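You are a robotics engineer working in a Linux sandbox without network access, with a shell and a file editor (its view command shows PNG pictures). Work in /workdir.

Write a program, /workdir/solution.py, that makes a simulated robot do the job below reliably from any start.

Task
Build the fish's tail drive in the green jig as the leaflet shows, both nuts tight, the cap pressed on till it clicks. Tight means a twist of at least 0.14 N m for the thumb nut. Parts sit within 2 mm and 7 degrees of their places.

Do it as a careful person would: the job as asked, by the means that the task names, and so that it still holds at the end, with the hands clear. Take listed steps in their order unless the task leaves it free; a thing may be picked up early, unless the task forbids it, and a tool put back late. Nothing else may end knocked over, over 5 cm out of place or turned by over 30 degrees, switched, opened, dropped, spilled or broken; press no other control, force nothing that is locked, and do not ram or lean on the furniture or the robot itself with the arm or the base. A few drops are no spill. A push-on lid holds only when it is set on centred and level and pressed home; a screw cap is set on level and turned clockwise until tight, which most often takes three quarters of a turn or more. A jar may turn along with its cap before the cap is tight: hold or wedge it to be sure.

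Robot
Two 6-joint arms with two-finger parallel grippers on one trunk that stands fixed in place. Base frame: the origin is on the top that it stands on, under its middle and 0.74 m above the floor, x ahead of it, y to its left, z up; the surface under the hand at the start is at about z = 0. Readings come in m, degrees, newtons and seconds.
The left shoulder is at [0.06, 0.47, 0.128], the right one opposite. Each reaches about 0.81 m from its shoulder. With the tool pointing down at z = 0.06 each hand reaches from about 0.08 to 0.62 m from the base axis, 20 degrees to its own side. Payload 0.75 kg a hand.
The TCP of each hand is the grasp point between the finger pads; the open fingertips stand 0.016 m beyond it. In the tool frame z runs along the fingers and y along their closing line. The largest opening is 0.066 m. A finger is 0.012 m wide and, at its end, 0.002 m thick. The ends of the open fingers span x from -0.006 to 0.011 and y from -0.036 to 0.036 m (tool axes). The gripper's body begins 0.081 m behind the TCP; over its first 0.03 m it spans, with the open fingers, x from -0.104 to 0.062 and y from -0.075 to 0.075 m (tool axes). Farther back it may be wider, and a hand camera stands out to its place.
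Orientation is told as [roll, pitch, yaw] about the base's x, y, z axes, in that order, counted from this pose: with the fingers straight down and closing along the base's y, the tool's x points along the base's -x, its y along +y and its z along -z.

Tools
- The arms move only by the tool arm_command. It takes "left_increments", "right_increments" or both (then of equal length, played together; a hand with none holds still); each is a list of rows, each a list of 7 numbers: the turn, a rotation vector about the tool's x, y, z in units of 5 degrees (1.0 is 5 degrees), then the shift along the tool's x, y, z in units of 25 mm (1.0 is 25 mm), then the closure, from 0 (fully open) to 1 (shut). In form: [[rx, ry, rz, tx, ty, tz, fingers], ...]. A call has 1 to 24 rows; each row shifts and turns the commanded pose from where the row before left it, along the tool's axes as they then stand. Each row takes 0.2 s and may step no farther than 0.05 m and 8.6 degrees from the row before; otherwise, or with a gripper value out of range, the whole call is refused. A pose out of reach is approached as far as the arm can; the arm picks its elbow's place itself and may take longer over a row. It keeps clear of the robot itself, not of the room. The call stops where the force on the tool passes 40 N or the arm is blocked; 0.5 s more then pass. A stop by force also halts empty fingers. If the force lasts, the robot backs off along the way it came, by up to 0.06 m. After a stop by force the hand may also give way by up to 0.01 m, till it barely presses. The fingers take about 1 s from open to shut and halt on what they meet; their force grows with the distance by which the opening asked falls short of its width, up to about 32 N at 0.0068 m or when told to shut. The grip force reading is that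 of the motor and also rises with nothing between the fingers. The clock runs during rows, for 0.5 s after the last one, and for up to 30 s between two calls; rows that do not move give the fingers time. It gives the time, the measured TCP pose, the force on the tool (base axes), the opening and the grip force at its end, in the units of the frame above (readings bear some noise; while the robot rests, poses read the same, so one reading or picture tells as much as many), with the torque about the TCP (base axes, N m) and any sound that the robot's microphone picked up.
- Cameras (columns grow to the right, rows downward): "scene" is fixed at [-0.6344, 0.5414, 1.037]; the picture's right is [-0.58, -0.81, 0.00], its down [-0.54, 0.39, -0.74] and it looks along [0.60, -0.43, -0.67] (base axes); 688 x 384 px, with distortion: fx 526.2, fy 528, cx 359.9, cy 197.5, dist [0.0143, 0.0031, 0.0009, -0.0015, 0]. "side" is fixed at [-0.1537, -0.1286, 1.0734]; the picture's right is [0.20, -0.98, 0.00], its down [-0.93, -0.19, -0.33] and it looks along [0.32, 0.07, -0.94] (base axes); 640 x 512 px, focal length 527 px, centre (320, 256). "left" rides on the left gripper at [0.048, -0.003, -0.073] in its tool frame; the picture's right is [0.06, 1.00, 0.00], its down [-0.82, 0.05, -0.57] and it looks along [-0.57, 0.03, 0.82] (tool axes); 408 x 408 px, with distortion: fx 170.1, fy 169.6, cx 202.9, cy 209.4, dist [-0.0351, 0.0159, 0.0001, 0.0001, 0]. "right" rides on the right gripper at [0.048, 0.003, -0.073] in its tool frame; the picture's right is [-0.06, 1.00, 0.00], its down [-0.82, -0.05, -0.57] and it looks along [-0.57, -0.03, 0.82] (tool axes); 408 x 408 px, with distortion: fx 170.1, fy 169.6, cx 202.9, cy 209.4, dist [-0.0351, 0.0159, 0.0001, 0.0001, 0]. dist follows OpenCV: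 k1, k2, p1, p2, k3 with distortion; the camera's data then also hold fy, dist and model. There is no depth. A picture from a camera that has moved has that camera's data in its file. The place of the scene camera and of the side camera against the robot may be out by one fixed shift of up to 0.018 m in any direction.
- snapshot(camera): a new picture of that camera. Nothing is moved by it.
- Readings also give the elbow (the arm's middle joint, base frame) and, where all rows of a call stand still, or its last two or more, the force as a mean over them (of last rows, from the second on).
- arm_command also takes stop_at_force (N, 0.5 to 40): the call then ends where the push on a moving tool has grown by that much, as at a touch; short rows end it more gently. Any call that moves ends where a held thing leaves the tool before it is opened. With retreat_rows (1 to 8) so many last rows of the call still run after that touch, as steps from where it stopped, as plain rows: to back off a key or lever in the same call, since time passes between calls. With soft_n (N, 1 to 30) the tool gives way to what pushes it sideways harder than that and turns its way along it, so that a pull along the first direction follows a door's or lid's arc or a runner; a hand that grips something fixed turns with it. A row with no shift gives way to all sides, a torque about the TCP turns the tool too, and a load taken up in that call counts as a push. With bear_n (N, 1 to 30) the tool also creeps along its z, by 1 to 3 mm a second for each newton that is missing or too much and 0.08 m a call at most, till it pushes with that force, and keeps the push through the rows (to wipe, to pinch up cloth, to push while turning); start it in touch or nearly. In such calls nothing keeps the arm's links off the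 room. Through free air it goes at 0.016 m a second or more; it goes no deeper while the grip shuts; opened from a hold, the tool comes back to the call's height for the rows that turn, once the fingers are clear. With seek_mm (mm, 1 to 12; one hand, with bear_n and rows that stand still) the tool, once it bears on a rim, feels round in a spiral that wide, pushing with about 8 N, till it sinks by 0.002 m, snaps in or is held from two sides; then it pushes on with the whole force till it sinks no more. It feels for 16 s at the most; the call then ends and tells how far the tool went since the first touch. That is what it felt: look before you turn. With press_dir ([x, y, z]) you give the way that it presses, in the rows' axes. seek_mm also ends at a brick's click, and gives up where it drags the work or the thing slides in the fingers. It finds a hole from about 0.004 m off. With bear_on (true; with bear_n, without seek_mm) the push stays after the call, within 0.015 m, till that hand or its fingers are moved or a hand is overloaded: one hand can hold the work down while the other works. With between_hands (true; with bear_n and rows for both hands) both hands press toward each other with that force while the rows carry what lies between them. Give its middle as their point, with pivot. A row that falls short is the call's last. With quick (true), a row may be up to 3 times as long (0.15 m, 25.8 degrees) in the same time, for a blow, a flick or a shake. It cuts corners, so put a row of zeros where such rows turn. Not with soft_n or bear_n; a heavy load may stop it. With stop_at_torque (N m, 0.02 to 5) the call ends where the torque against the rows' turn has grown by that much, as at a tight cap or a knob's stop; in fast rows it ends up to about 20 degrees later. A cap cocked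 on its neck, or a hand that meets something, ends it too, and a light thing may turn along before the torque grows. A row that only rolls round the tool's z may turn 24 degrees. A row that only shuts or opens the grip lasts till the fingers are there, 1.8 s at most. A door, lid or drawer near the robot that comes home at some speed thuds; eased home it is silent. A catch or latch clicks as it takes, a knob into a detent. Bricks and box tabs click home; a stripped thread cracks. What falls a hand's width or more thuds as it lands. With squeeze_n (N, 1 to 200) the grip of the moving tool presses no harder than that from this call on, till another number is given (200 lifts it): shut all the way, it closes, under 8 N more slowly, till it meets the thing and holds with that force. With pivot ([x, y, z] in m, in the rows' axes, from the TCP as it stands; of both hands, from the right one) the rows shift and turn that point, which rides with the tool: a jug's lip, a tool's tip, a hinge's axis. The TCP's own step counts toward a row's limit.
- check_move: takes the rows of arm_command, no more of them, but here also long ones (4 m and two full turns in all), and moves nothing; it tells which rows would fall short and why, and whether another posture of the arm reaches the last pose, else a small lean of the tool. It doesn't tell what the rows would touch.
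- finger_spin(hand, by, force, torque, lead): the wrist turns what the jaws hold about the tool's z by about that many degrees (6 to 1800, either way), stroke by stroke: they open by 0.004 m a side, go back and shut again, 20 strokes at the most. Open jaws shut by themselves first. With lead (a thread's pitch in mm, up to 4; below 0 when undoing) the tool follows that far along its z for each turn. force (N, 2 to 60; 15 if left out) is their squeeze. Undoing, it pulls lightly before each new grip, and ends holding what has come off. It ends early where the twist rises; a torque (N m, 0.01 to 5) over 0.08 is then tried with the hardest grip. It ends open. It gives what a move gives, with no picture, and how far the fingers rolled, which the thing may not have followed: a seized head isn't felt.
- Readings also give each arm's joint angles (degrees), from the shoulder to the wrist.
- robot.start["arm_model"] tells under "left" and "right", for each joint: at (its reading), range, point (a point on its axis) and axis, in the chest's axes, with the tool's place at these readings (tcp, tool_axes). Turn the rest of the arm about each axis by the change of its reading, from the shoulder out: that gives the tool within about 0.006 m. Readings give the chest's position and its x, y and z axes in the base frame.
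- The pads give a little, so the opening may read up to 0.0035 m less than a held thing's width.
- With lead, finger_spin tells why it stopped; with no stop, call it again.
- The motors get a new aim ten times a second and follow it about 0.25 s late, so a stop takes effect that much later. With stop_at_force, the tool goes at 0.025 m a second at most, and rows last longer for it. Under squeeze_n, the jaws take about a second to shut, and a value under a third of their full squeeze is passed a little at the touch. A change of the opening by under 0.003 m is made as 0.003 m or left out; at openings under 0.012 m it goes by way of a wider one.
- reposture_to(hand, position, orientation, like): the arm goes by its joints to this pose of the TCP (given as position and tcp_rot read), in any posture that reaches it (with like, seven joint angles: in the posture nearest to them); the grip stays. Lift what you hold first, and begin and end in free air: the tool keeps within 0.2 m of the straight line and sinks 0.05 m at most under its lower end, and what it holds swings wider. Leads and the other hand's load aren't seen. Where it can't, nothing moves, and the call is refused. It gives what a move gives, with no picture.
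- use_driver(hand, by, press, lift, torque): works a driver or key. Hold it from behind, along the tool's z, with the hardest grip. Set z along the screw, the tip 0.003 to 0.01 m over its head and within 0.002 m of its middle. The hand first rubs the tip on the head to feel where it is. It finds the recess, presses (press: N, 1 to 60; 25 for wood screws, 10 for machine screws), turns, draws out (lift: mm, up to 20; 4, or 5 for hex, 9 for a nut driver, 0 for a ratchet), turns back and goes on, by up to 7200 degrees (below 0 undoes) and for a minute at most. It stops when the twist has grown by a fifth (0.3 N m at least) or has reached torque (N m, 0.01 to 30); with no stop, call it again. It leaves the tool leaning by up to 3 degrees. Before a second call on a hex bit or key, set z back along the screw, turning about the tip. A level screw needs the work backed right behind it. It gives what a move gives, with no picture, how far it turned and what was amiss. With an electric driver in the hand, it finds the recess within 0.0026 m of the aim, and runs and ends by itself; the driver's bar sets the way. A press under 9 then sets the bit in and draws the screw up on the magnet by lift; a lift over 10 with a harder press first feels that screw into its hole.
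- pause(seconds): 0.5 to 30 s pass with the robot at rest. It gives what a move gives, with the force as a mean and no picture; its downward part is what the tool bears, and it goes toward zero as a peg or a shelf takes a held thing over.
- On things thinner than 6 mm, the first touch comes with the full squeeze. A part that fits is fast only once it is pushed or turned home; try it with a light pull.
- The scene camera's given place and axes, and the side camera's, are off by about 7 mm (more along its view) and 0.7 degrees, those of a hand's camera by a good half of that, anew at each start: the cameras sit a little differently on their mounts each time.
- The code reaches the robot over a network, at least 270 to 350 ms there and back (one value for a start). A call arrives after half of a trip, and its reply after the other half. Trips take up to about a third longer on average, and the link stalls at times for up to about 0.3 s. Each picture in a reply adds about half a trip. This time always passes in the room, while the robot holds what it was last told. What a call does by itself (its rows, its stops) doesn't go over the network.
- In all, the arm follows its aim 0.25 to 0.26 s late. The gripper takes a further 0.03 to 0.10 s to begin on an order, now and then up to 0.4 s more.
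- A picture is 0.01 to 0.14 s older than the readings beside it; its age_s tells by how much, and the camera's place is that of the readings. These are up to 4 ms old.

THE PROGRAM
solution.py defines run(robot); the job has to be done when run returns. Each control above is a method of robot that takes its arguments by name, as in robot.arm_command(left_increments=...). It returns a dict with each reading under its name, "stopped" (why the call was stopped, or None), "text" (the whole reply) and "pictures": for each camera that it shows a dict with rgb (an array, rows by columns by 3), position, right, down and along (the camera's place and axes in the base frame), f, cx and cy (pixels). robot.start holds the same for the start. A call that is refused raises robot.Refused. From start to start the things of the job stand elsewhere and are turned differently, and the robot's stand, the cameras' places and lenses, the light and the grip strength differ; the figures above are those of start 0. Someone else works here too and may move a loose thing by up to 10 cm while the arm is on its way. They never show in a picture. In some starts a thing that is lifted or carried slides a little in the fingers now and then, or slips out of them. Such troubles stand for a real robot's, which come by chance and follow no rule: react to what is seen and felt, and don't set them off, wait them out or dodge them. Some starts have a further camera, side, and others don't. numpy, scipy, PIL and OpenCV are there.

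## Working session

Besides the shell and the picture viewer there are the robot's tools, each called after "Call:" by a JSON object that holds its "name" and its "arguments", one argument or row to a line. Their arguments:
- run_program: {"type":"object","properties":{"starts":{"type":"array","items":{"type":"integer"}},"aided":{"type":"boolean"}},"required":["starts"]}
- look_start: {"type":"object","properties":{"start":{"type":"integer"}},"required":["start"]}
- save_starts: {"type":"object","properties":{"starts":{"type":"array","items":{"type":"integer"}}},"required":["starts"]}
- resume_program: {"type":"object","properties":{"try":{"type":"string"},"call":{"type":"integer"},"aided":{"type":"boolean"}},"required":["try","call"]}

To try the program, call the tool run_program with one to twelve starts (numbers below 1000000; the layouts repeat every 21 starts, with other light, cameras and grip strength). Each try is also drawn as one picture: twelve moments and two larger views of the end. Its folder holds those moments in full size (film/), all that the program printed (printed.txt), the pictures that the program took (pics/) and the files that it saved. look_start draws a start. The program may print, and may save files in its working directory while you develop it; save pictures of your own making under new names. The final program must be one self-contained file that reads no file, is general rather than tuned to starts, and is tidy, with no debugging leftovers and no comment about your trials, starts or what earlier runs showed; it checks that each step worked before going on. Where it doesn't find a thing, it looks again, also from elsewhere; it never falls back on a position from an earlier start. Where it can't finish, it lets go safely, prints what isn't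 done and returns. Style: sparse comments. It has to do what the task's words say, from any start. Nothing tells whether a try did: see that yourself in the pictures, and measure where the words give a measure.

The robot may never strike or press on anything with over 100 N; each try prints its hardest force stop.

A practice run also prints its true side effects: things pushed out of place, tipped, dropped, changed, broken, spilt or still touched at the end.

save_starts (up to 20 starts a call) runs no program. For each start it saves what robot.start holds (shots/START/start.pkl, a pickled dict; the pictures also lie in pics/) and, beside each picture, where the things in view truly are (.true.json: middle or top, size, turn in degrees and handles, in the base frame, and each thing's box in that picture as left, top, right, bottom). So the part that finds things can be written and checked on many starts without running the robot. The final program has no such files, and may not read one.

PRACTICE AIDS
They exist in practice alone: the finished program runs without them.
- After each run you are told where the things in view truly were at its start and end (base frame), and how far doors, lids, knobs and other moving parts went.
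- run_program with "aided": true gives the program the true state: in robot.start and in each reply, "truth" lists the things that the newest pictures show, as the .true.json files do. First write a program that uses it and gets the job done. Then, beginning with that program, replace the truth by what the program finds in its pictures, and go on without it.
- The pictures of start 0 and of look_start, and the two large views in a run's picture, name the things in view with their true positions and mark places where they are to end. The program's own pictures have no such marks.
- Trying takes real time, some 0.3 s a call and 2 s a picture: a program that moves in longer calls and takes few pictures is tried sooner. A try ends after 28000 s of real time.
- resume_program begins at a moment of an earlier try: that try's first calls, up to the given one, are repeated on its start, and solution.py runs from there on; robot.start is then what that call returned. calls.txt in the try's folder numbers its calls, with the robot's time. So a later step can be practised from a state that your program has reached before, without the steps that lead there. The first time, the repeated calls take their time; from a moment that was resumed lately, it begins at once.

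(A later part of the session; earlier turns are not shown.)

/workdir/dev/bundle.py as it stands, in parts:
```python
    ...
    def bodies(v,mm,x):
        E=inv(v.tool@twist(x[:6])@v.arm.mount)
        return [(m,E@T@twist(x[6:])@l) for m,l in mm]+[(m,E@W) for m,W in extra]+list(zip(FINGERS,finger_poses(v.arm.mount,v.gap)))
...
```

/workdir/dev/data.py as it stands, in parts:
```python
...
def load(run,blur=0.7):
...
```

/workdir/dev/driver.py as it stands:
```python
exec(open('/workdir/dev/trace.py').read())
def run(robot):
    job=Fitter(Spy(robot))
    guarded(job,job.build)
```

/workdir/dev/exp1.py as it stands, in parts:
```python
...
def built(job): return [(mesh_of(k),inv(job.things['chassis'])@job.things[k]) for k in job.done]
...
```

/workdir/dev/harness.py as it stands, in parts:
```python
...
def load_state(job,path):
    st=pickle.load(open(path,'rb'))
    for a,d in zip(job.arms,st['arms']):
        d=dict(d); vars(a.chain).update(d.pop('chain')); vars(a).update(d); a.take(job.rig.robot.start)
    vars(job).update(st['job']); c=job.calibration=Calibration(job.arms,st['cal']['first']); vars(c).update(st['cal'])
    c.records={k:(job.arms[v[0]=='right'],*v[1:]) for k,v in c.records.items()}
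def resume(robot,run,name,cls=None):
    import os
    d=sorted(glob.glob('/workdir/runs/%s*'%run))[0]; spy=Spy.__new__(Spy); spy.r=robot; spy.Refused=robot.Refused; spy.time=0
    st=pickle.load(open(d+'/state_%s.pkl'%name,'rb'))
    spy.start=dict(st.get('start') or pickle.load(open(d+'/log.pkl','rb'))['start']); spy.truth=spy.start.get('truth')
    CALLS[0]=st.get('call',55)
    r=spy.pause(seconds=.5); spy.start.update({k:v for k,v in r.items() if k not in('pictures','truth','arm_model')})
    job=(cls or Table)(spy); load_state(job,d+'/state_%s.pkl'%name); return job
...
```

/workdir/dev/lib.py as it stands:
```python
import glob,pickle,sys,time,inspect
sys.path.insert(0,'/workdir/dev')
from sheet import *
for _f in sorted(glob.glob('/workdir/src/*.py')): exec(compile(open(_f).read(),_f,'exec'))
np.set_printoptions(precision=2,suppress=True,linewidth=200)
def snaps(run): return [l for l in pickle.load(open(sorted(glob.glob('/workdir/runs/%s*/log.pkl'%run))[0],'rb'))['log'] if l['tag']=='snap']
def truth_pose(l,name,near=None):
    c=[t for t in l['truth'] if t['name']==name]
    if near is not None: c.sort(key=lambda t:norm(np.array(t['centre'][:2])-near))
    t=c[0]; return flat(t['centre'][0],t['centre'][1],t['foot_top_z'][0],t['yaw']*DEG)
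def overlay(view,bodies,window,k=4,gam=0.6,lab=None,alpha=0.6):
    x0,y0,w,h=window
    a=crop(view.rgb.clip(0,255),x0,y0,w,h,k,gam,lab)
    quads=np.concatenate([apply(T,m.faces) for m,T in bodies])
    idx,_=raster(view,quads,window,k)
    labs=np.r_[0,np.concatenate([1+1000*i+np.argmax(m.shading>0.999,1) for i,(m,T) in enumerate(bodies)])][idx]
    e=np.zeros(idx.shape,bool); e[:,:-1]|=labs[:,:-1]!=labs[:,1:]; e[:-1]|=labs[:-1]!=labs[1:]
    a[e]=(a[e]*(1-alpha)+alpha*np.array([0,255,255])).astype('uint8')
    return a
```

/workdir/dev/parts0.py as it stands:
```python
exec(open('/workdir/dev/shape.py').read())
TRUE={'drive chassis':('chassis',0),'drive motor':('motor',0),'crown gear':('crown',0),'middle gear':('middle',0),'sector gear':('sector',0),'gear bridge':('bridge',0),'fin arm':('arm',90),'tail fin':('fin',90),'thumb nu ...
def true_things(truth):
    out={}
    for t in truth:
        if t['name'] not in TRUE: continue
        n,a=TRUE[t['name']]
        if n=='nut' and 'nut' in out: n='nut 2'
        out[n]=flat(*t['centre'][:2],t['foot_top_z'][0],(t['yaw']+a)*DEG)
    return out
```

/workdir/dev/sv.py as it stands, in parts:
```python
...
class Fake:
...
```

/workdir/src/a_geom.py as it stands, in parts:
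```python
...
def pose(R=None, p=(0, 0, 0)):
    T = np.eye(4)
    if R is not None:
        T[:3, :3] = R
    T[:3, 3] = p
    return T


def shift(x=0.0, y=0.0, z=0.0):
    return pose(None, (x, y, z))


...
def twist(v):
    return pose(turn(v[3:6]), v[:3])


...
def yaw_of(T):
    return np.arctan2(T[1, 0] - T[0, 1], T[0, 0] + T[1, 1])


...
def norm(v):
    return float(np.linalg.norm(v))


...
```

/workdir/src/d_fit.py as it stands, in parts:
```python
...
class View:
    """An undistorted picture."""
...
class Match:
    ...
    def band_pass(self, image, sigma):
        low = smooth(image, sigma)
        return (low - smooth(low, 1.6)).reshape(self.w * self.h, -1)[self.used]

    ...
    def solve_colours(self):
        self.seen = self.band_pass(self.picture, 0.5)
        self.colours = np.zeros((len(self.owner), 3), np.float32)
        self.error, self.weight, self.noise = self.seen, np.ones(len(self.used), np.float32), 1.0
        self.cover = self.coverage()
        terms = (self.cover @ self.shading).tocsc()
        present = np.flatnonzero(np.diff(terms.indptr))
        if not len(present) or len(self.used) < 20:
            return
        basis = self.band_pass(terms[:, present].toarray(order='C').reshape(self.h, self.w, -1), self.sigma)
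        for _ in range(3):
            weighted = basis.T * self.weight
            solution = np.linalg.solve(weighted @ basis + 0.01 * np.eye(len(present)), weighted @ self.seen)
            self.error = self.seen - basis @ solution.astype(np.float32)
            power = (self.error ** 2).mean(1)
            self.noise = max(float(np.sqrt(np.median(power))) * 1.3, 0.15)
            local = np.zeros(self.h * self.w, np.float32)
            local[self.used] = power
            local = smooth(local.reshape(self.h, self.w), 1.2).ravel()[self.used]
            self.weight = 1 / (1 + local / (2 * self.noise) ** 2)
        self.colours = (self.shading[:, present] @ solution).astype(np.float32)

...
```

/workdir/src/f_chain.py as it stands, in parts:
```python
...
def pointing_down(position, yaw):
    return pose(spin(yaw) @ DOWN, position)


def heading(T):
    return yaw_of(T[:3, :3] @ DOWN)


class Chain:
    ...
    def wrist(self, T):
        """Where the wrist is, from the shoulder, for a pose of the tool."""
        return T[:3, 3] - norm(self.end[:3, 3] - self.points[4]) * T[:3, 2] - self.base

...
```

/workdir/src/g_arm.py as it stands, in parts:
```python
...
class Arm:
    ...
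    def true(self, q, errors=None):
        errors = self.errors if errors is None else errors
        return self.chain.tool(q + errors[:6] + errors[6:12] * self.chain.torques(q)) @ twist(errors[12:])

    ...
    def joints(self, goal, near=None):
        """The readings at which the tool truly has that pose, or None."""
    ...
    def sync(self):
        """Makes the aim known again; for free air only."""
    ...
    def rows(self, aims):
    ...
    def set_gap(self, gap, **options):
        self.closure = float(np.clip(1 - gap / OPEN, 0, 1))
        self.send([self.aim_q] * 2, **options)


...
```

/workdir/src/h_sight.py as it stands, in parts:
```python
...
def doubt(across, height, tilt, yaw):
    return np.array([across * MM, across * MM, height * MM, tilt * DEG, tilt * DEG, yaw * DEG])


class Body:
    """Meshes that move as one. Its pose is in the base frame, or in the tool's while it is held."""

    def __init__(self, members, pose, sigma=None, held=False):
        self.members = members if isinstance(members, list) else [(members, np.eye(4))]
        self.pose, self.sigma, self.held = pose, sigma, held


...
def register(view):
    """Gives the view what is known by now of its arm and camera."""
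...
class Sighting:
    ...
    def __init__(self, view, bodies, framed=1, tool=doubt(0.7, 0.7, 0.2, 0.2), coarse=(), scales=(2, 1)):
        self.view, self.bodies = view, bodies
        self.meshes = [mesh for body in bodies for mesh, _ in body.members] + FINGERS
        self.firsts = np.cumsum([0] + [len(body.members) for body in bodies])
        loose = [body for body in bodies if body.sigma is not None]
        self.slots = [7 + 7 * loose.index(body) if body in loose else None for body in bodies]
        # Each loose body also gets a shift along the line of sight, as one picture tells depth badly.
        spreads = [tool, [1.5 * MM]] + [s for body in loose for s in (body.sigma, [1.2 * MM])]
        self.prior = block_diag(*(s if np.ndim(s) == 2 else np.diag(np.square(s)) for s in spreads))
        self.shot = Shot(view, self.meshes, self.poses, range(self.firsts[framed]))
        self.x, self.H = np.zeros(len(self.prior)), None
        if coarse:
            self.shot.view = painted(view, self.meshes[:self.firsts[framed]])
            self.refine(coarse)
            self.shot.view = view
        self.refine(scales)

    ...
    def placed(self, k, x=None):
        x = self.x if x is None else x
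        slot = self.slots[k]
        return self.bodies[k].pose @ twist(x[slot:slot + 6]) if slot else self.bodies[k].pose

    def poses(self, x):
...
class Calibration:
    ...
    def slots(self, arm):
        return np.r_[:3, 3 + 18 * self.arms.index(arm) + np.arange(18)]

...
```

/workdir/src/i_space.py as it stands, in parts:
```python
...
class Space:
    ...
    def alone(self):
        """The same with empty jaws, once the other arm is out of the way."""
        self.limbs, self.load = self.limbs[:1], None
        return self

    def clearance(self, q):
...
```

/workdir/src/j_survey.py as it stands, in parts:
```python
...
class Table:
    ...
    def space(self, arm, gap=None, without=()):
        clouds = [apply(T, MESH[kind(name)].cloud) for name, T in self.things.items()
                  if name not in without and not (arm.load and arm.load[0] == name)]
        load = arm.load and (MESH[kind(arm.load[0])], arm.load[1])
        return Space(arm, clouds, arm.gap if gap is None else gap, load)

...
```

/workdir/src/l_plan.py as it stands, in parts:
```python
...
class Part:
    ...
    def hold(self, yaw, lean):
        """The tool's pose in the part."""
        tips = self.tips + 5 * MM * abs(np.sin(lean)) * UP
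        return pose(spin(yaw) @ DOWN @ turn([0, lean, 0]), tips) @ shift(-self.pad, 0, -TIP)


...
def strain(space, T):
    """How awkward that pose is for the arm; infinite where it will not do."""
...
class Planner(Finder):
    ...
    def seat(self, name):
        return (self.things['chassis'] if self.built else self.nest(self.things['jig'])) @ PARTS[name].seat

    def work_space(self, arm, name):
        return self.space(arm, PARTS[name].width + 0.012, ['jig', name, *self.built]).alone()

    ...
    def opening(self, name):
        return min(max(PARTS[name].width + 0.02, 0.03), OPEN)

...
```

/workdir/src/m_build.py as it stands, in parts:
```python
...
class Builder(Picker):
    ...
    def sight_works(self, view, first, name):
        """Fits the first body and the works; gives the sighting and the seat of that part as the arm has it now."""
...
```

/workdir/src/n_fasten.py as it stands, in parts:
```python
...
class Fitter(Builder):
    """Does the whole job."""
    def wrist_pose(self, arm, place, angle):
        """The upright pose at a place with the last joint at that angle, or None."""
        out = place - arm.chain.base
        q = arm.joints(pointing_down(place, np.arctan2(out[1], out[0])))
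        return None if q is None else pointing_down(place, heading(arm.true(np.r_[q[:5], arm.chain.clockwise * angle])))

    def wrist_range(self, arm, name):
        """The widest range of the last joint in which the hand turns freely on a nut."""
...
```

```bash
cd /workdir; export OMP_NUM_THREADS=1 OPENBLAS_NUM_THREADS=1; cp dev/driver.py solution.py; cat dev/t_plan.py dev/sv.py; cat > dev/off.py <<'E'
# offline job from a saved state
exec(open('/workdir/dev/harness.py').read())
class Dead:
    Refused=KeyError
    def __init__(s,start): s.start=start
def offline(run,name,cls=None):
    d=sorted(glob.glob('/workdir/runs/%s*'%run))[0]; st=pickle.load(open(d+'/state_%s.pkl'%name,'rb'))
    job=(cls or Fitter)(Dead(st['start'])); load_state(job,d+'/state_%s.pkl'%name)
    for a,s in zip(job.arms,st['arms']): a.q=s['q']; a.gap=s['gap']
    return job
def logged_view(job,run,n):
    d=sorted(glob.glob('/workdir/runs/%s*'%run))[0]
    if d not in _logs: _logs[d]=pickle.load(open(d+'/log.pkl','rb'))['log']
    l=_logs[d][n]; v=View(l['pic']); v.arm=job.arms[l['hand']=='right']; v.q=l['q']; v.gap=l['gap']; v.n=n; v.log=l
    return register(v)
_logs={}
E
cat > dev/t12.py <<'E'
exec(open('/workdir/dev/off.py').read())
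job=offline('052_start149','nut2')
print({k:(T[:3,3]*1e3).round() for k,T in job.things.items()})
name='nut 2'
for arm in job.arms:
    place=(job.seat(name)@PARTS[name].hold(0,0))[:3,3]; space=job.work_space(arm,name); out=[]
    for angle in np.arange(-150,151,15)*DEG:
        T=job.wrist_pose(arm,place,angle); q=None if T is None else arm.joints(T)
        out.append(None if q is None else round(space.clearance(q)*1e3))
    print(arm.hand,out)
E
python dev/t12.py; tail -12 runs/052_start152/trace.txt | cut -c1-250; tail -3 runs/052_start152/printed.txt
```

```text
exec(open('/workdir/dev/sv.py').read().replace("'Finder'","'Planner'"))
for k in map(int,sys.argv[1:]):
    job,tr=load_survey(k); out=[]; t=time.time(); job.built={}; job.spoilt=[]
    job.things=pickle.load(open('/workdir/v/things_%d.pkl'%k,'rb'))
    for n in ('chassis','bridge'): job.things[n]=tr[n]
    for a in job.arms: a.chain.span=Chain(job.rig.robot.start['arm_model'][a.hand],[0,0,.128]).span
    for n in PARTS:
        for a in job.arms: a.q=a.joints(pointing_down(a.chain.base+[.2,0,.13],0))
        if n=='nut 1':
            c=job.plan('nut 1')[0]+job.plan('nut 2')[0]; job.things['nut 1'],job.things['nut 2']=job.things['nut 2'],job.things['nut 1']
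            if job.plan('nut 1')[0]+job.plan('nut 2')[0]>c: job.things['nut 1'],job.things['nut 2']=job.things['nut 2'],job.things['nut 1']
        c,a,y,l=job.plan(n); out.append('%s %.1f%s%s'%(n[:3],c,a.hand[0].upper() if a else '!!!','%+.0f'%(l/DEG) if l else ''))
        job.things[n]=job.seat(n); job.built[n]=PARTS[n].seat
    print(k,k%21,'jig',job.things['jig'][:2,3],'|'.join(out),'%.0fs'%(time.time()-t),flush=True)
exec(open('/workdir/dev/harness.py').read())
class Fake:
    Refused=Exception
    def __init__(s,start): s.start=start; s.time=0
def load_survey(k):
    d=glob.glob('/workdir/runs/04[78]_start%d'%k)[0]; L=pickle.load(open(d+'/log.pkl','rb'))
    job=globals().get('Finder',Table)(Fake(L['start'])); load_state(job,d+'/state_survey.pkl')
    for l in L['log']:
        v=View(l['pic']); v.arm=job.arms[l['hand']=='right']; v.q=l['q']; v.gap=l['gap']; v.n=len(job.views); job.views.append(register(v))
    tr={}
    for t in [L['start']['truth']]+[l['truth'] for l in L['log']]:
        new=true_things(t)
        if 'nut 2' not in new: new.pop('nut',None)
        tr.update(new)
    return job,tr
{'post': array([0., 0., 0.]), 'foot left': array([ 60., 470.,   0.]), 'foot right': array([  60., -470.,    0.]), 'jig': array([160., -52.,   0.]), 'leaflet': array([422., -12.,   0.]), 'fin': array([ 142., -244.,   12.]), 'stand': array([ 142., -244.,    0.]), 'chassis': array([159., -52.,  10.]), 'bridge': array([159., -52.,  39.]), 'rest': array([  -4., -216.,    0.]), 'arm': array([259.,  14.,   0.]), 'middle': array([159., -60.,  22.]), 'crown': array([160., -40.,  14.]), 'sector': array([159., -87.,  29.]), 'motor': array([160., -11.,  14.]), 'cap': array([  57., -341.,    0.]), 'nut 1': array([161.,  19.,  45.]), 'nut 2': array([ 158., -123.,   51.])}
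left [None, None, None, None, None, None, None, None, None, None, None, None, None, None, None, None, None, None, None, None, None]
right [0, 0, 0, 0, 0, 0, 0, 0, 0, 0, 1, 0, 0, 0, 2, 0, 0, 0, 0, 0, 0]
[132] plan motor cost 2.1 left yaw 0 lean 24
[138]  loose motor pic 42 share 0.62 moved [ 0.17 -0.04 -0.    0.    0.   -0.09] [215.34 410.56   0.14] yaw -108.2 tilt 0.0 TRUTH [210. 411.] yaw -108.0 tilt 0.0 z [ 0. 15.]
[140] END Traceback (most recent call last):
  File "<string>", line 62, in guarded
  File "/workdir/src/n_fasten.py", line 141, in build
    self.install(name)
    ~~~~~~~~~~~~^^^^^^
  File "<string>", line 16, in g
  File "/workdir/src/m_build.py", line 328, in install
    raise Trouble(f'the {name} could not be put in')
<run_path>.Trouble: the motor could not be put in

motor: the left arm stopped: left hand out of reach, approached as far as the arm can
motor: the left arm stopped: left hand out of reach, approached as far as the arm can
FAILED at install motor Trouble('the motor could not be put in')
```

```bash
cd /workdir; export OMP_NUM_THREADS=1 OPENBLAS_NUM_THREADS=1; cat > dev/t13.py <<'E'
exec(open('/workdir/dev/sv.py').read().replace("'Finder'","'Fitter'"))
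for k in range(105,126):
    d=glob.glob('/workdir/runs/04[78]_start%d'%k)[0]; L=pickle.load(open(d+'/log.pkl','rb'))
    job=Fitter(Fake(L['start'])); load_state(job,d+'/state_survey.pkl'); job.built={}; job.spoilt=[]
    job.things=pickle.load(open('/workdir/v/things_%d.pkl'%k,'rb'))
    for a in job.arms: a.chain.span=Chain(job.rig.robot.start['arm_model'][a.hand],[0,0,.128]).span; a.q=a.joints(pointing_down(a.chain.base+[.2,0,.13],0))
    for n in ('chassis','crown','motor','middle','sector','bridge','nut 1','nut 2'): job.things[n]=job.seat(n); job.built[n]=PARTS[n].seat
    out=[]
    for n in ('nut 1','nut 2'):
        for a in job.arms: lo,hi=job.wrist_range(a,n); out.append('%s%s %3.0f'%(n[-1],a.hand[0],(hi-lo)/DEG))
    f=job.things.get('fin',np.eye(4))
    print(k%21,'jig',(job.things['jig'][:2,3]*1e3).round(),'%.0f'%(yaw_of(job.things['chassis'])/DEG),'|'.join(out),'fin',(f[:2,3]*1e3).round(),'%.0f'%(yaw_of(f)/DEG),'leaflet',(job.things['leaflet'][:2,3]*1e3).round(),flush=True)
E
python dev/t13.py; python - <<'E'
import pickle
s=pickle.load(open('/workdir/shots/0/start.pkl','rb')); import numpy as np
print(s['arm_model']['left'])
E
```

```text
0 jig [166. -50.] -90 1l 300|1r 300|2l   0|2r 300 fin [ 294. -332.] 93 leaflet [462. -52.]
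1 jig [168.  47.] -91 1l 300|1r   0|2l 300|2r 300 fin [ 278. -276.] 90 leaflet [486. 180.]
2 jig [159. -50.] -91 1l 300|1r 300|2l   0|2r   0 fin [ 142. -244.] 108 leaflet [422. -12.]
3 jig [167.   0.] -90 1l 300|1r 300|2l 300|2r 300 fin [ 174. -324.] 120 leaflet [502.  68.]
4 jig [170.  48.] -90 1l 300|1r   0|2l 300|2r 300 fin [ 190. -260.] 120 leaflet [502.  84.]
5 jig [164.  48.] -91 1l 300|1r   0|2l 300|2r 300 fin [ 246. -204.] 81 leaflet [414.  12.]
6 jig [162.  47.] -91 1l 300|1r   0|2l 300|2r 300 fin [ 206. -268.] 96 leaflet [494.  12.]
7 jig [159. -48.] -90 1l 300|1r 300|2l   0|2r 300 fin [ 350. -244.] 126 leaflet [462. 100.]
8 jig [132. -50.] 90 1l   0|1r 300|2l 210|2r 230 fin [-26. 268.] 78 leaflet [-202.  -76.]
9 jig [114.  48.] -90 1l 300|1r   0|2l  10|2r  30 fin [ 222. -156.] 126 leaflet [454.  12.]
10 jig [167.  -1.] -90 1l 300|1r 300|2l 300|2r 300 fin [ 270. -316.] 90 leaflet [510. -68.]
11 jig [173. -54.] -90 1l 300|1r 300|2l   0|2r 280 fin [ 206. -324.] 105 leaflet [518.   4.]
12 jig [138. -50.] 90 1l   0|1r 300|2l 220|2r 230 fin [ 30. 244.] 99 leaflet [-186.   20.]
13 jig [168. -50.] -90 1l 300|1r 300|2l   0|2r 300 fin [ 262. -372.] 90 leaflet [478.  60.]
14 jig [168. -49.] -90 1l 300|1r 300|2l   0|2r 300 fin [ 286. -380.] 111 leaflet [494. -20.]
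15 jig [168. -48.] -90 1l 300|1r 300|2l   0|2r 300 fin [ 286. -404.] 93 leaflet [494. -44.]
16 jig [161. -51.] -90 1l 300|1r 300|2l   0|2r 160 fin [ 206. -300.] 90 leaflet [494.  52.]
17 jig [160. -47.] -89 1l 300|1r 300|2l   0|2r 300 fin [ 278. -364.] 102 leaflet [470. -92.]
18 jig [159.   1.] -90 1l 300|1r 300|2l 300|2r 300 fin [ 286. -316.] 54 leaflet [494. -44.]
19 jig [162. -50.] -90 1l 300|1r 300|2l   0|2r 300 fin [ 278. -356.] 99 leaflet [462. 124.]
20 jig [169.  50.] -90 1l 300|1r   0|2l 300|2r 300 fin [ 310. -188.] 78 leaflet [478.   4.]
{'at': [63.94, 39.1, 0.0, 34.07, 0.05, 107.85, 63.58], 'range': [[-175.0, 175.0], [-104.0, 70.0], [0.0, 0.0], [2.0, 178.0], [-175.0, 175.0], [-105.0, 126.0], [-175.0, 175.0]], 'point': [[0.06, 0.47, -0.048], [0.06, 0.47, 0.0], [0.06, 0.47, 0.0], [0.1634, 0.2585, 0.1953], [0.2475, 0.0866, 0.2532], [0.2896, 0.0006, 0.2822], [0.2887, 0.0022, 0.1775]], 'axis': [[0.0, 0.0, -1.0], [0.8983, 0.4393, 0.0], [0.0, 0.0, 0.0], [0.8983, 0.4393, 0.0], [-0.4205, 0.8598, -0.2896], [0.8984, 0.4391, -0.0008], [0.0085, -0.0156, 0.9998]], 'slides': [False, False, False, False, False, False, False], 'tcp': [0.2879, 0.0037, 0.0825], 'tool_axes': [[-1.0, 0.0058, 0.0078], [0.0059, 0.9999, 0.0156], [-0.0077, 0.0156, -0.9998]]}
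```

```bash
cd /workdir; export OMP_NUM_THREADS=1; python - <<'E'
import json,glob,pickle
for k in (15,36):
    for f in sorted(glob.glob('shots/%d/pics/*.true.json'%k))[:4]:
        t=json.load(open(f)); t=t if isinstance(t,list) else t.get('things',t)
        print(k,f[-22:],[(x['name'],x['centre'],x.get('tilt'),x.get('yaw')) for x in t if 'fin' in x['name'] and 'arm' not in x['name']])
    s=pickle.load(open('shots/%d/start.pkl'%k,'rb')); print(s['left_position'],s['right_position'],s['right_tcp_rot'])
L=pickle.load(open(glob.glob('runs/04[78]_start120')[0]+'/log.pkl','rb'))
print([(x['name'],x['centre'],x.get('tilt'),x.get('yaw'),x['foot_top_z']) for x in L['start']['truth'] if 'fin' in x['name']],L['start']['right_position'],L['start']['right_tcp_rot'])
for l in L['log']:
    print(l['hand'],[(x['centre'],x.get('tilt')) for x in l['truth'] if 'tail fin' in x['name']])
E
```

```text
15 ics/000_left.true.json [('tail fin', [0.314, -0.432, 0.017], 88, 28.0), ('fin stand', [0.317, -0.355, 0.012], 0, -50.0)]
15 cs/000_right.true.json [('tail fin', [0.314, -0.432, 0.017], 88, 28.0), ('fin stand', [0.317, -0.355, 0.012], 0, -50.0)]
15 cs/000_scene.true.json [('tail fin', [0.314, -0.432, 0.017], 88, 28.0), ('fin stand', [0.317, -0.355, 0.012], 0, -50.0)]
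15 ics/000_side.true.json [('tail fin', [0.314, -0.432, 0.017], 88, 28.0), ('fin stand', [0.317, -0.355, 0.012], 0, -50.0)]
[0.3448, 0.0694, 0.2106] [0.3207, -0.2686, 0.2951] [-0.5, 0.5, 0.1]
36 ics/000_left.true.json [('tail fin', [0.314, -0.432, 0.017], 88, 28.0), ('fin stand', [0.317, -0.355, 0.012], 0, -50.0)]
36 cs/000_right.true.json [('tail fin', [0.314, -0.432, 0.017], 88, 28.0), ('fin stand', [0.317, -0.355, 0.012], 0, -50.0)]
36 cs/000_scene.true.json [('tail fin', [0.314, -0.432, 0.017], 88, 28.0), ('fin stand', [0.317, -0.355, 0.012], 0, -50.0)]
36 ics/000_side.true.json [('tail fin', [0.314, -0.432, 0.017], 88, 28.0), ('fin stand', [0.317, -0.355, 0.012], 0, -50.0)]
[0.3412, 0.0868, 0.2107] [0.3571, -0.2151, 0.2126] [-0.5, 0.6, 0.2]
[('fin arm', [0.316, 0.022, 0.011], 0, -148.0, [0.0, 0.022]), ('tail fin', [0.314, -0.432, 0.017], 88, 28.0, [-0.011, 0.045]), ('fin stand', [0.317, -0.355, 0.012], 0, -50.0, [0.0, 0.024])] [0.362, -0.2067, 0.2129] [-0.4, 0.6, 0.2]
right [([0.314, -0.432, 0.017], 88)]
right [([0.314, -0.432, 0.017], 88)]
right [([0.314, -0.432, 0.017], 88)]
right [([0.314, -0.432, 0.017], 88)]
right [([0.314, -0.432, 0.017], 88)]
right [([0.314, -0.432, 0.017], 88)]
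left [([0.314, -0.432, 0.017], 88)]
left [([0.314, -0.432, 0.017], 88)]
left [([0.314, -0.432, 0.017], 88)]
left [([0.314, -0.432, 0.017], 88)]
left [([0.314, -0.432, 0.017], 88)]
left [([0.314, -0.432, 0.017], 88)]
```

```bash
cd /workdir; grep -n "STATE" runs/052_start152/trace.txt; cat > solution.py <<'E'
exec(open('/workdir/dev/harness.py').read())
def run(robot):
    job=resume(robot,'052_start152','crown',Fitter); arm=job.arms[0]; name='motor'; part=PARTS[name]
    arm.synced=False; arm.sync(); arm.set_gap(job.opening(name)); T=job.things[name]
    here=job.space(arm,job.opening(name),[name]).alone(); first=True
    for yaw in (0,np.pi):
        job.space(arm).go(pointing_down((.26,.39,.12),heading(T@part.hold(yaw,0))))
        for lean in np.arange(-32,33,8):
            G=T@part.hold(yaw,lean*DEG); q=arm.joints(G)
            if q is None: print(yaw,lean,'no ik'); continue
            r=robot.check_move(left_increments=arm.rows([arm.joints(shift(z=.05)@G,q),q]))
            w=arm.chain.wrist(G)
            print('%.0f'%(yaw/DEG),lean,'clear %.0f'%(here.clearance(q)*1e3),'out %.0f'%(norm(w[:2])*1e3),'q',(q/DEG).round(),'strain %.1f'%strain(here,G),r['text'][:330] if not first else r); first=False
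E
```

```text
1:[54] STATE stock call 54 t=147
39:[97] STATE chassis call 97 t=288
56:[124] STATE crown call 124 t=348
```

Call:
{"name": "resume_program", "arguments": {
  "try": "052_start152",
  "call": 124,
  "aided": true
}}

```text
start 152: the program ran to its end; ended at 374 s after 25 calls; force stops 0; side effects: none; picture: runs/054_start152/film.png
truly, at the start (base frame, m): drive chassis middle [0.252, 0.068, 0.024], turned -77.0 degrees; drive motor middle [0.21, 0.411, 0.008], turned -108.0 degrees; crown gear middle [0.234, 0.186, 0.008], turned 100.0 degrees; middle gear middle [0.108, 0.345, 0.008], turned -16.0 degrees; sector gear middle [0.343, 0.296, 0.017], turned -140.0 degrees; gear bridge middle [0.055, -0.138, 0.015], turned -84.0 degrees; fin arm middle [0.073, -0.287, 0.011], turned 19.0 degrees; tail fin middle [0.251, -0.203, 0.095], turned -8.0 degrees; thumb nut middle [0.174, -0.24, 0.008], turned -8.0 degrees; thumb nut middle [0.252, -0.055, 0.008], turned -40.0 degrees; shaft cap middle [0.12, -0.297, 0.007], turned -65.0 degrees; leaflet middle [0.416, 0.017, 0.133], turned -90.0 degrees; fin stand middle [0.251, -0.203, 0.012], turned -98.0 degrees; bridge rest middle [0.055, -0.141, 0.006], turned -84.0 degrees
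truly, at the end (base frame, m): drive chassis middle [0.166, 0.05, 0.034], turned -90.0 degrees; drive motor middle [0.21, 0.411, 0.008], turned -108.0 degrees; crown gear middle [0.166, 0.062, 0.022], turned 83.0 degrees; middle gear middle [0.108, 0.345, 0.008], turned -16.0 degrees; sector gear middle [0.343, 0.296, 0.017], turned -140.0 degrees; gear bridge middle [0.055, -0.138, 0.015], turned -84.0 degrees; fin arm middle [0.073, -0.287, 0.011], turned 19.0 degrees; tail fin middle [0.251, -0.203, 0.095], turned -8.0 degrees; thumb nut middle [0.174, -0.24, 0.008], turned -8.0 degrees; thumb nut middle [0.252, -0.055, 0.008], turned -40.0 degrees; shaft cap middle [0.12, -0.297, 0.007], turned -65.0 degrees; fin stand middle [0.251, -0.203, 0.012], turned -98.0 degrees; leaflet middle [0.416, 0.017, 0.133], turned -90.0 degrees
2. -51.] strain 1.3 every row is in reach
0 24 clear 19 out 192 q [ 47. -10. 151. -25.  57. -39.] strain 0.3 left hand would fall short: row 2 (row 2: the arm would meet the robot's body; short by 0.008 m and 0.0 degrees; no clear posture reaches the last pose from here; it does with the tool turned by [3.0, 13.0, 6.0] degrees about the base axes)
0 32 clear 19 out 207 q [ 53.  -4. 149. -29.  61. -30.] strain 0.1 left hand would fall short: row 2 (row 2: the arm would meet the robot's body; short by 0.01 m and 0.0 degrees; no clear posture reaches the last pose from here; it does with the tool turned by [3.0, 12.0, 8.0] degrees about the base axes)
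180 -32 clear 19 out 203 q [ 51.  -6. 150. -29.  62. 148.] strain 0.4 left hand would fall short: row 2 (row 2: the arm would meet the robot's body; short by 0.008 m and 0.0 degrees; no clear posture reaches the last pose from here; it does with the tool turned by [-15.0, 3.0, 0.0] degrees about the base axes)
180 -24 clear 19 out 189 q [ 45. -11. 151. -25.  57. 139.] strain 0.8 left hand would fall short: row 2 (row 2: the arm would meet the robot's body; short by 0.003 m and 0.0 degrees; no clear posture reaches the last pose from here; it does with the tool turned by [-15.0, 3.0, 0.0] degrees about the base axes)
180 -16 clear 18 out 178 q [ 36. -15. 153. -18.  52. 126.] strain 1.7 left hand would fall short: row 2 (row 2: the arm would meet the robot's body; short by 0.005 m and 0.0 degrees; another posture of the arm reaches the last pose)
180 -8 clear 18 out 170 q [ 27. -18. 154.  -9.  49. 110.] strain 2.2 every row is in reach
180 0 clear 18 out 167 q [ 17. -19. 154.   1.  47.  93.] strain 2.4 every row is in reach
180 8 clear 19 out 169 q [  7. -18. 154.  12.  49.  75.] strain 2.1 every row is in reach
180 16 clear 20 out 176 q [ -3. -15. 153.  21.  52.  59.] strain 1.5 every row is in reach
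180 24 clear 21 out 187 q [-11. -11. 152.  28.  56.  46.] strain 0.7 left hand would fall short: row 2 (row 2: the arm would meet the robot's body; short by 0.006 m and 0.0 degrees; no clear posture reaches the last pose from here; it does with the tool turned by [-8.0, 12.0, -4.0] degrees about the base axes)
180 32 clear 20 out 201 q [-17.  -5. 150.  32.  61.  36.] strain 0.1 left hand would fall short: row 2 (row 2: the arm would meet the robot's body; short by 0.013 m and 0.0 degrees; no clear posture reaches the last pose from here; it does with the tool turned by [-8.0, 11.0, -6.0] degrees about the base axes)
```

```bash
cd /workdir; export OMP_NUM_THREADS=1 OPENBLAS_NUM_THREADS=1; cp -r src /workdir/dev/src_052; python - <<'E'
import re
def sub(path,old,new,count=1):
    s=open(path).read(); assert old in s,(path,old); open(path,'w').write(s.replace(old,new,count))
sub('src/d_fit.py',"""        basis = self.band_pass(terms[:, present].toarray(order='C').reshape(self.h, self.w, -1), self.sigma)
""","""        basis = np.hstack([self.band_pass(terms[:, some].toarray(order='C').reshape(self.h, self.w, -1), self.sigma)
                           for some in np.array_split(present, len(present) // 16 + 1)])
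""")
sub('src/h_sight.py','''    """Meshes that move as one. Its pose is in the base frame, or in the tool's while it is held."""

    def __init__(self, members, pose, sigma=None, held=False):
        self.members = members if isinstance(members, list) else [(members, np.eye(4))]
        self.pose, self.sigma, self.held = pose, sigma, held
''','''    """Meshes that move as one. Its pose is in the base frame, in the body that it sits on, or in the hand."""

    def __init__(self, members, pose, sigma=None, held=False, on=None):
        self.members = members if isinstance(members, list) else [(members, np.eye(4))]
        self.pose, self.sigma, self.held, self.on = pose, sigma, held, on
''')
sub('src/h_sight.py',"for s in (body.sigma, [1.2 * MM])]","for s in (body.sigma, [(3 if body.held else 1.2) * MM])]")
sub('src/h_sight.py',"""        slot = self.slots[k]
        return self.bodies[k].pose @ twist(x[slot:slot + 6]) if slot else self.bodies[k].pose
""","""        body, slot = self.bodies[k], self.slots[k]
        T = body.pose @ twist(x[slot:slot + 6]) if slot else body.pose.copy()
        return self.placed(self.bodies.index(body.on), x) @ T if body.on else T
""")
E
cat > dev/t14.py <<'E'
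exec(open('/workdir/dev/off.py').read())
import resource,cProfile,pstats
job=offline('052_start151','bridge'); v=logged_view(job,'052_start151',73)
print(resource.getrusage(0).ru_maxrss/1e3)
job.built.pop('bridge')
def f():
    s,seat=job.sight_works(v,Body(MESH['bridge'],job.seat('bridge'),doubt(.7,2,2,4)),'bridge')
t=time.time(); cProfile.run('f()','/tmp/p'); print(time.time()-t,resource.getrusage(0).ru_maxrss/1e3)
pstats.Stats('/tmp/p').sort_stats('tottime').print_stats(8)
E
python dev/t14.py | cut -c1-150 | grep -v '^$'
```

```text
159.848
1.2747883796691895 193.96
Mon Dec 28 02:04:48 2026    /tmp/p
         172469 function calls (172357 primitive calls) in 1.271 seconds
   Ordered by: internal time
   List reduced from 295 to 8 due to restriction <8>
   ncalls  tottime  percall  cumtime  percall filename:lineno(function)
      432    0.314    0.001    0.314    0.001 {GaussianBlur}
       14    0.136    0.010    0.136    0.010 {built-in method scipy.sparse._sparsetools.csr_matmat}
       14    0.092    0.007    0.092    0.007 {built-in method scipy.sparse._sparsetools.csr_matmat_maxnnz}
       14    0.087    0.006    1.267    0.090 /workdir/src/d_fit.py:215(equations)
       14    0.061    0.004    0.481    0.034 /workdir/src/d_fit.py:137(solve_colours)
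      195    0.059    0.000    0.371    0.002 /workdir/src/d_fit.py:127(band_pass)
     1565    0.054    0.000    0.054    0.000 {method 'reduce' of 'numpy.ufunc' objects}
      112    0.038    0.000    0.038    0.000 {method 'repeat' of 'numpy.ndarray' objects}
```

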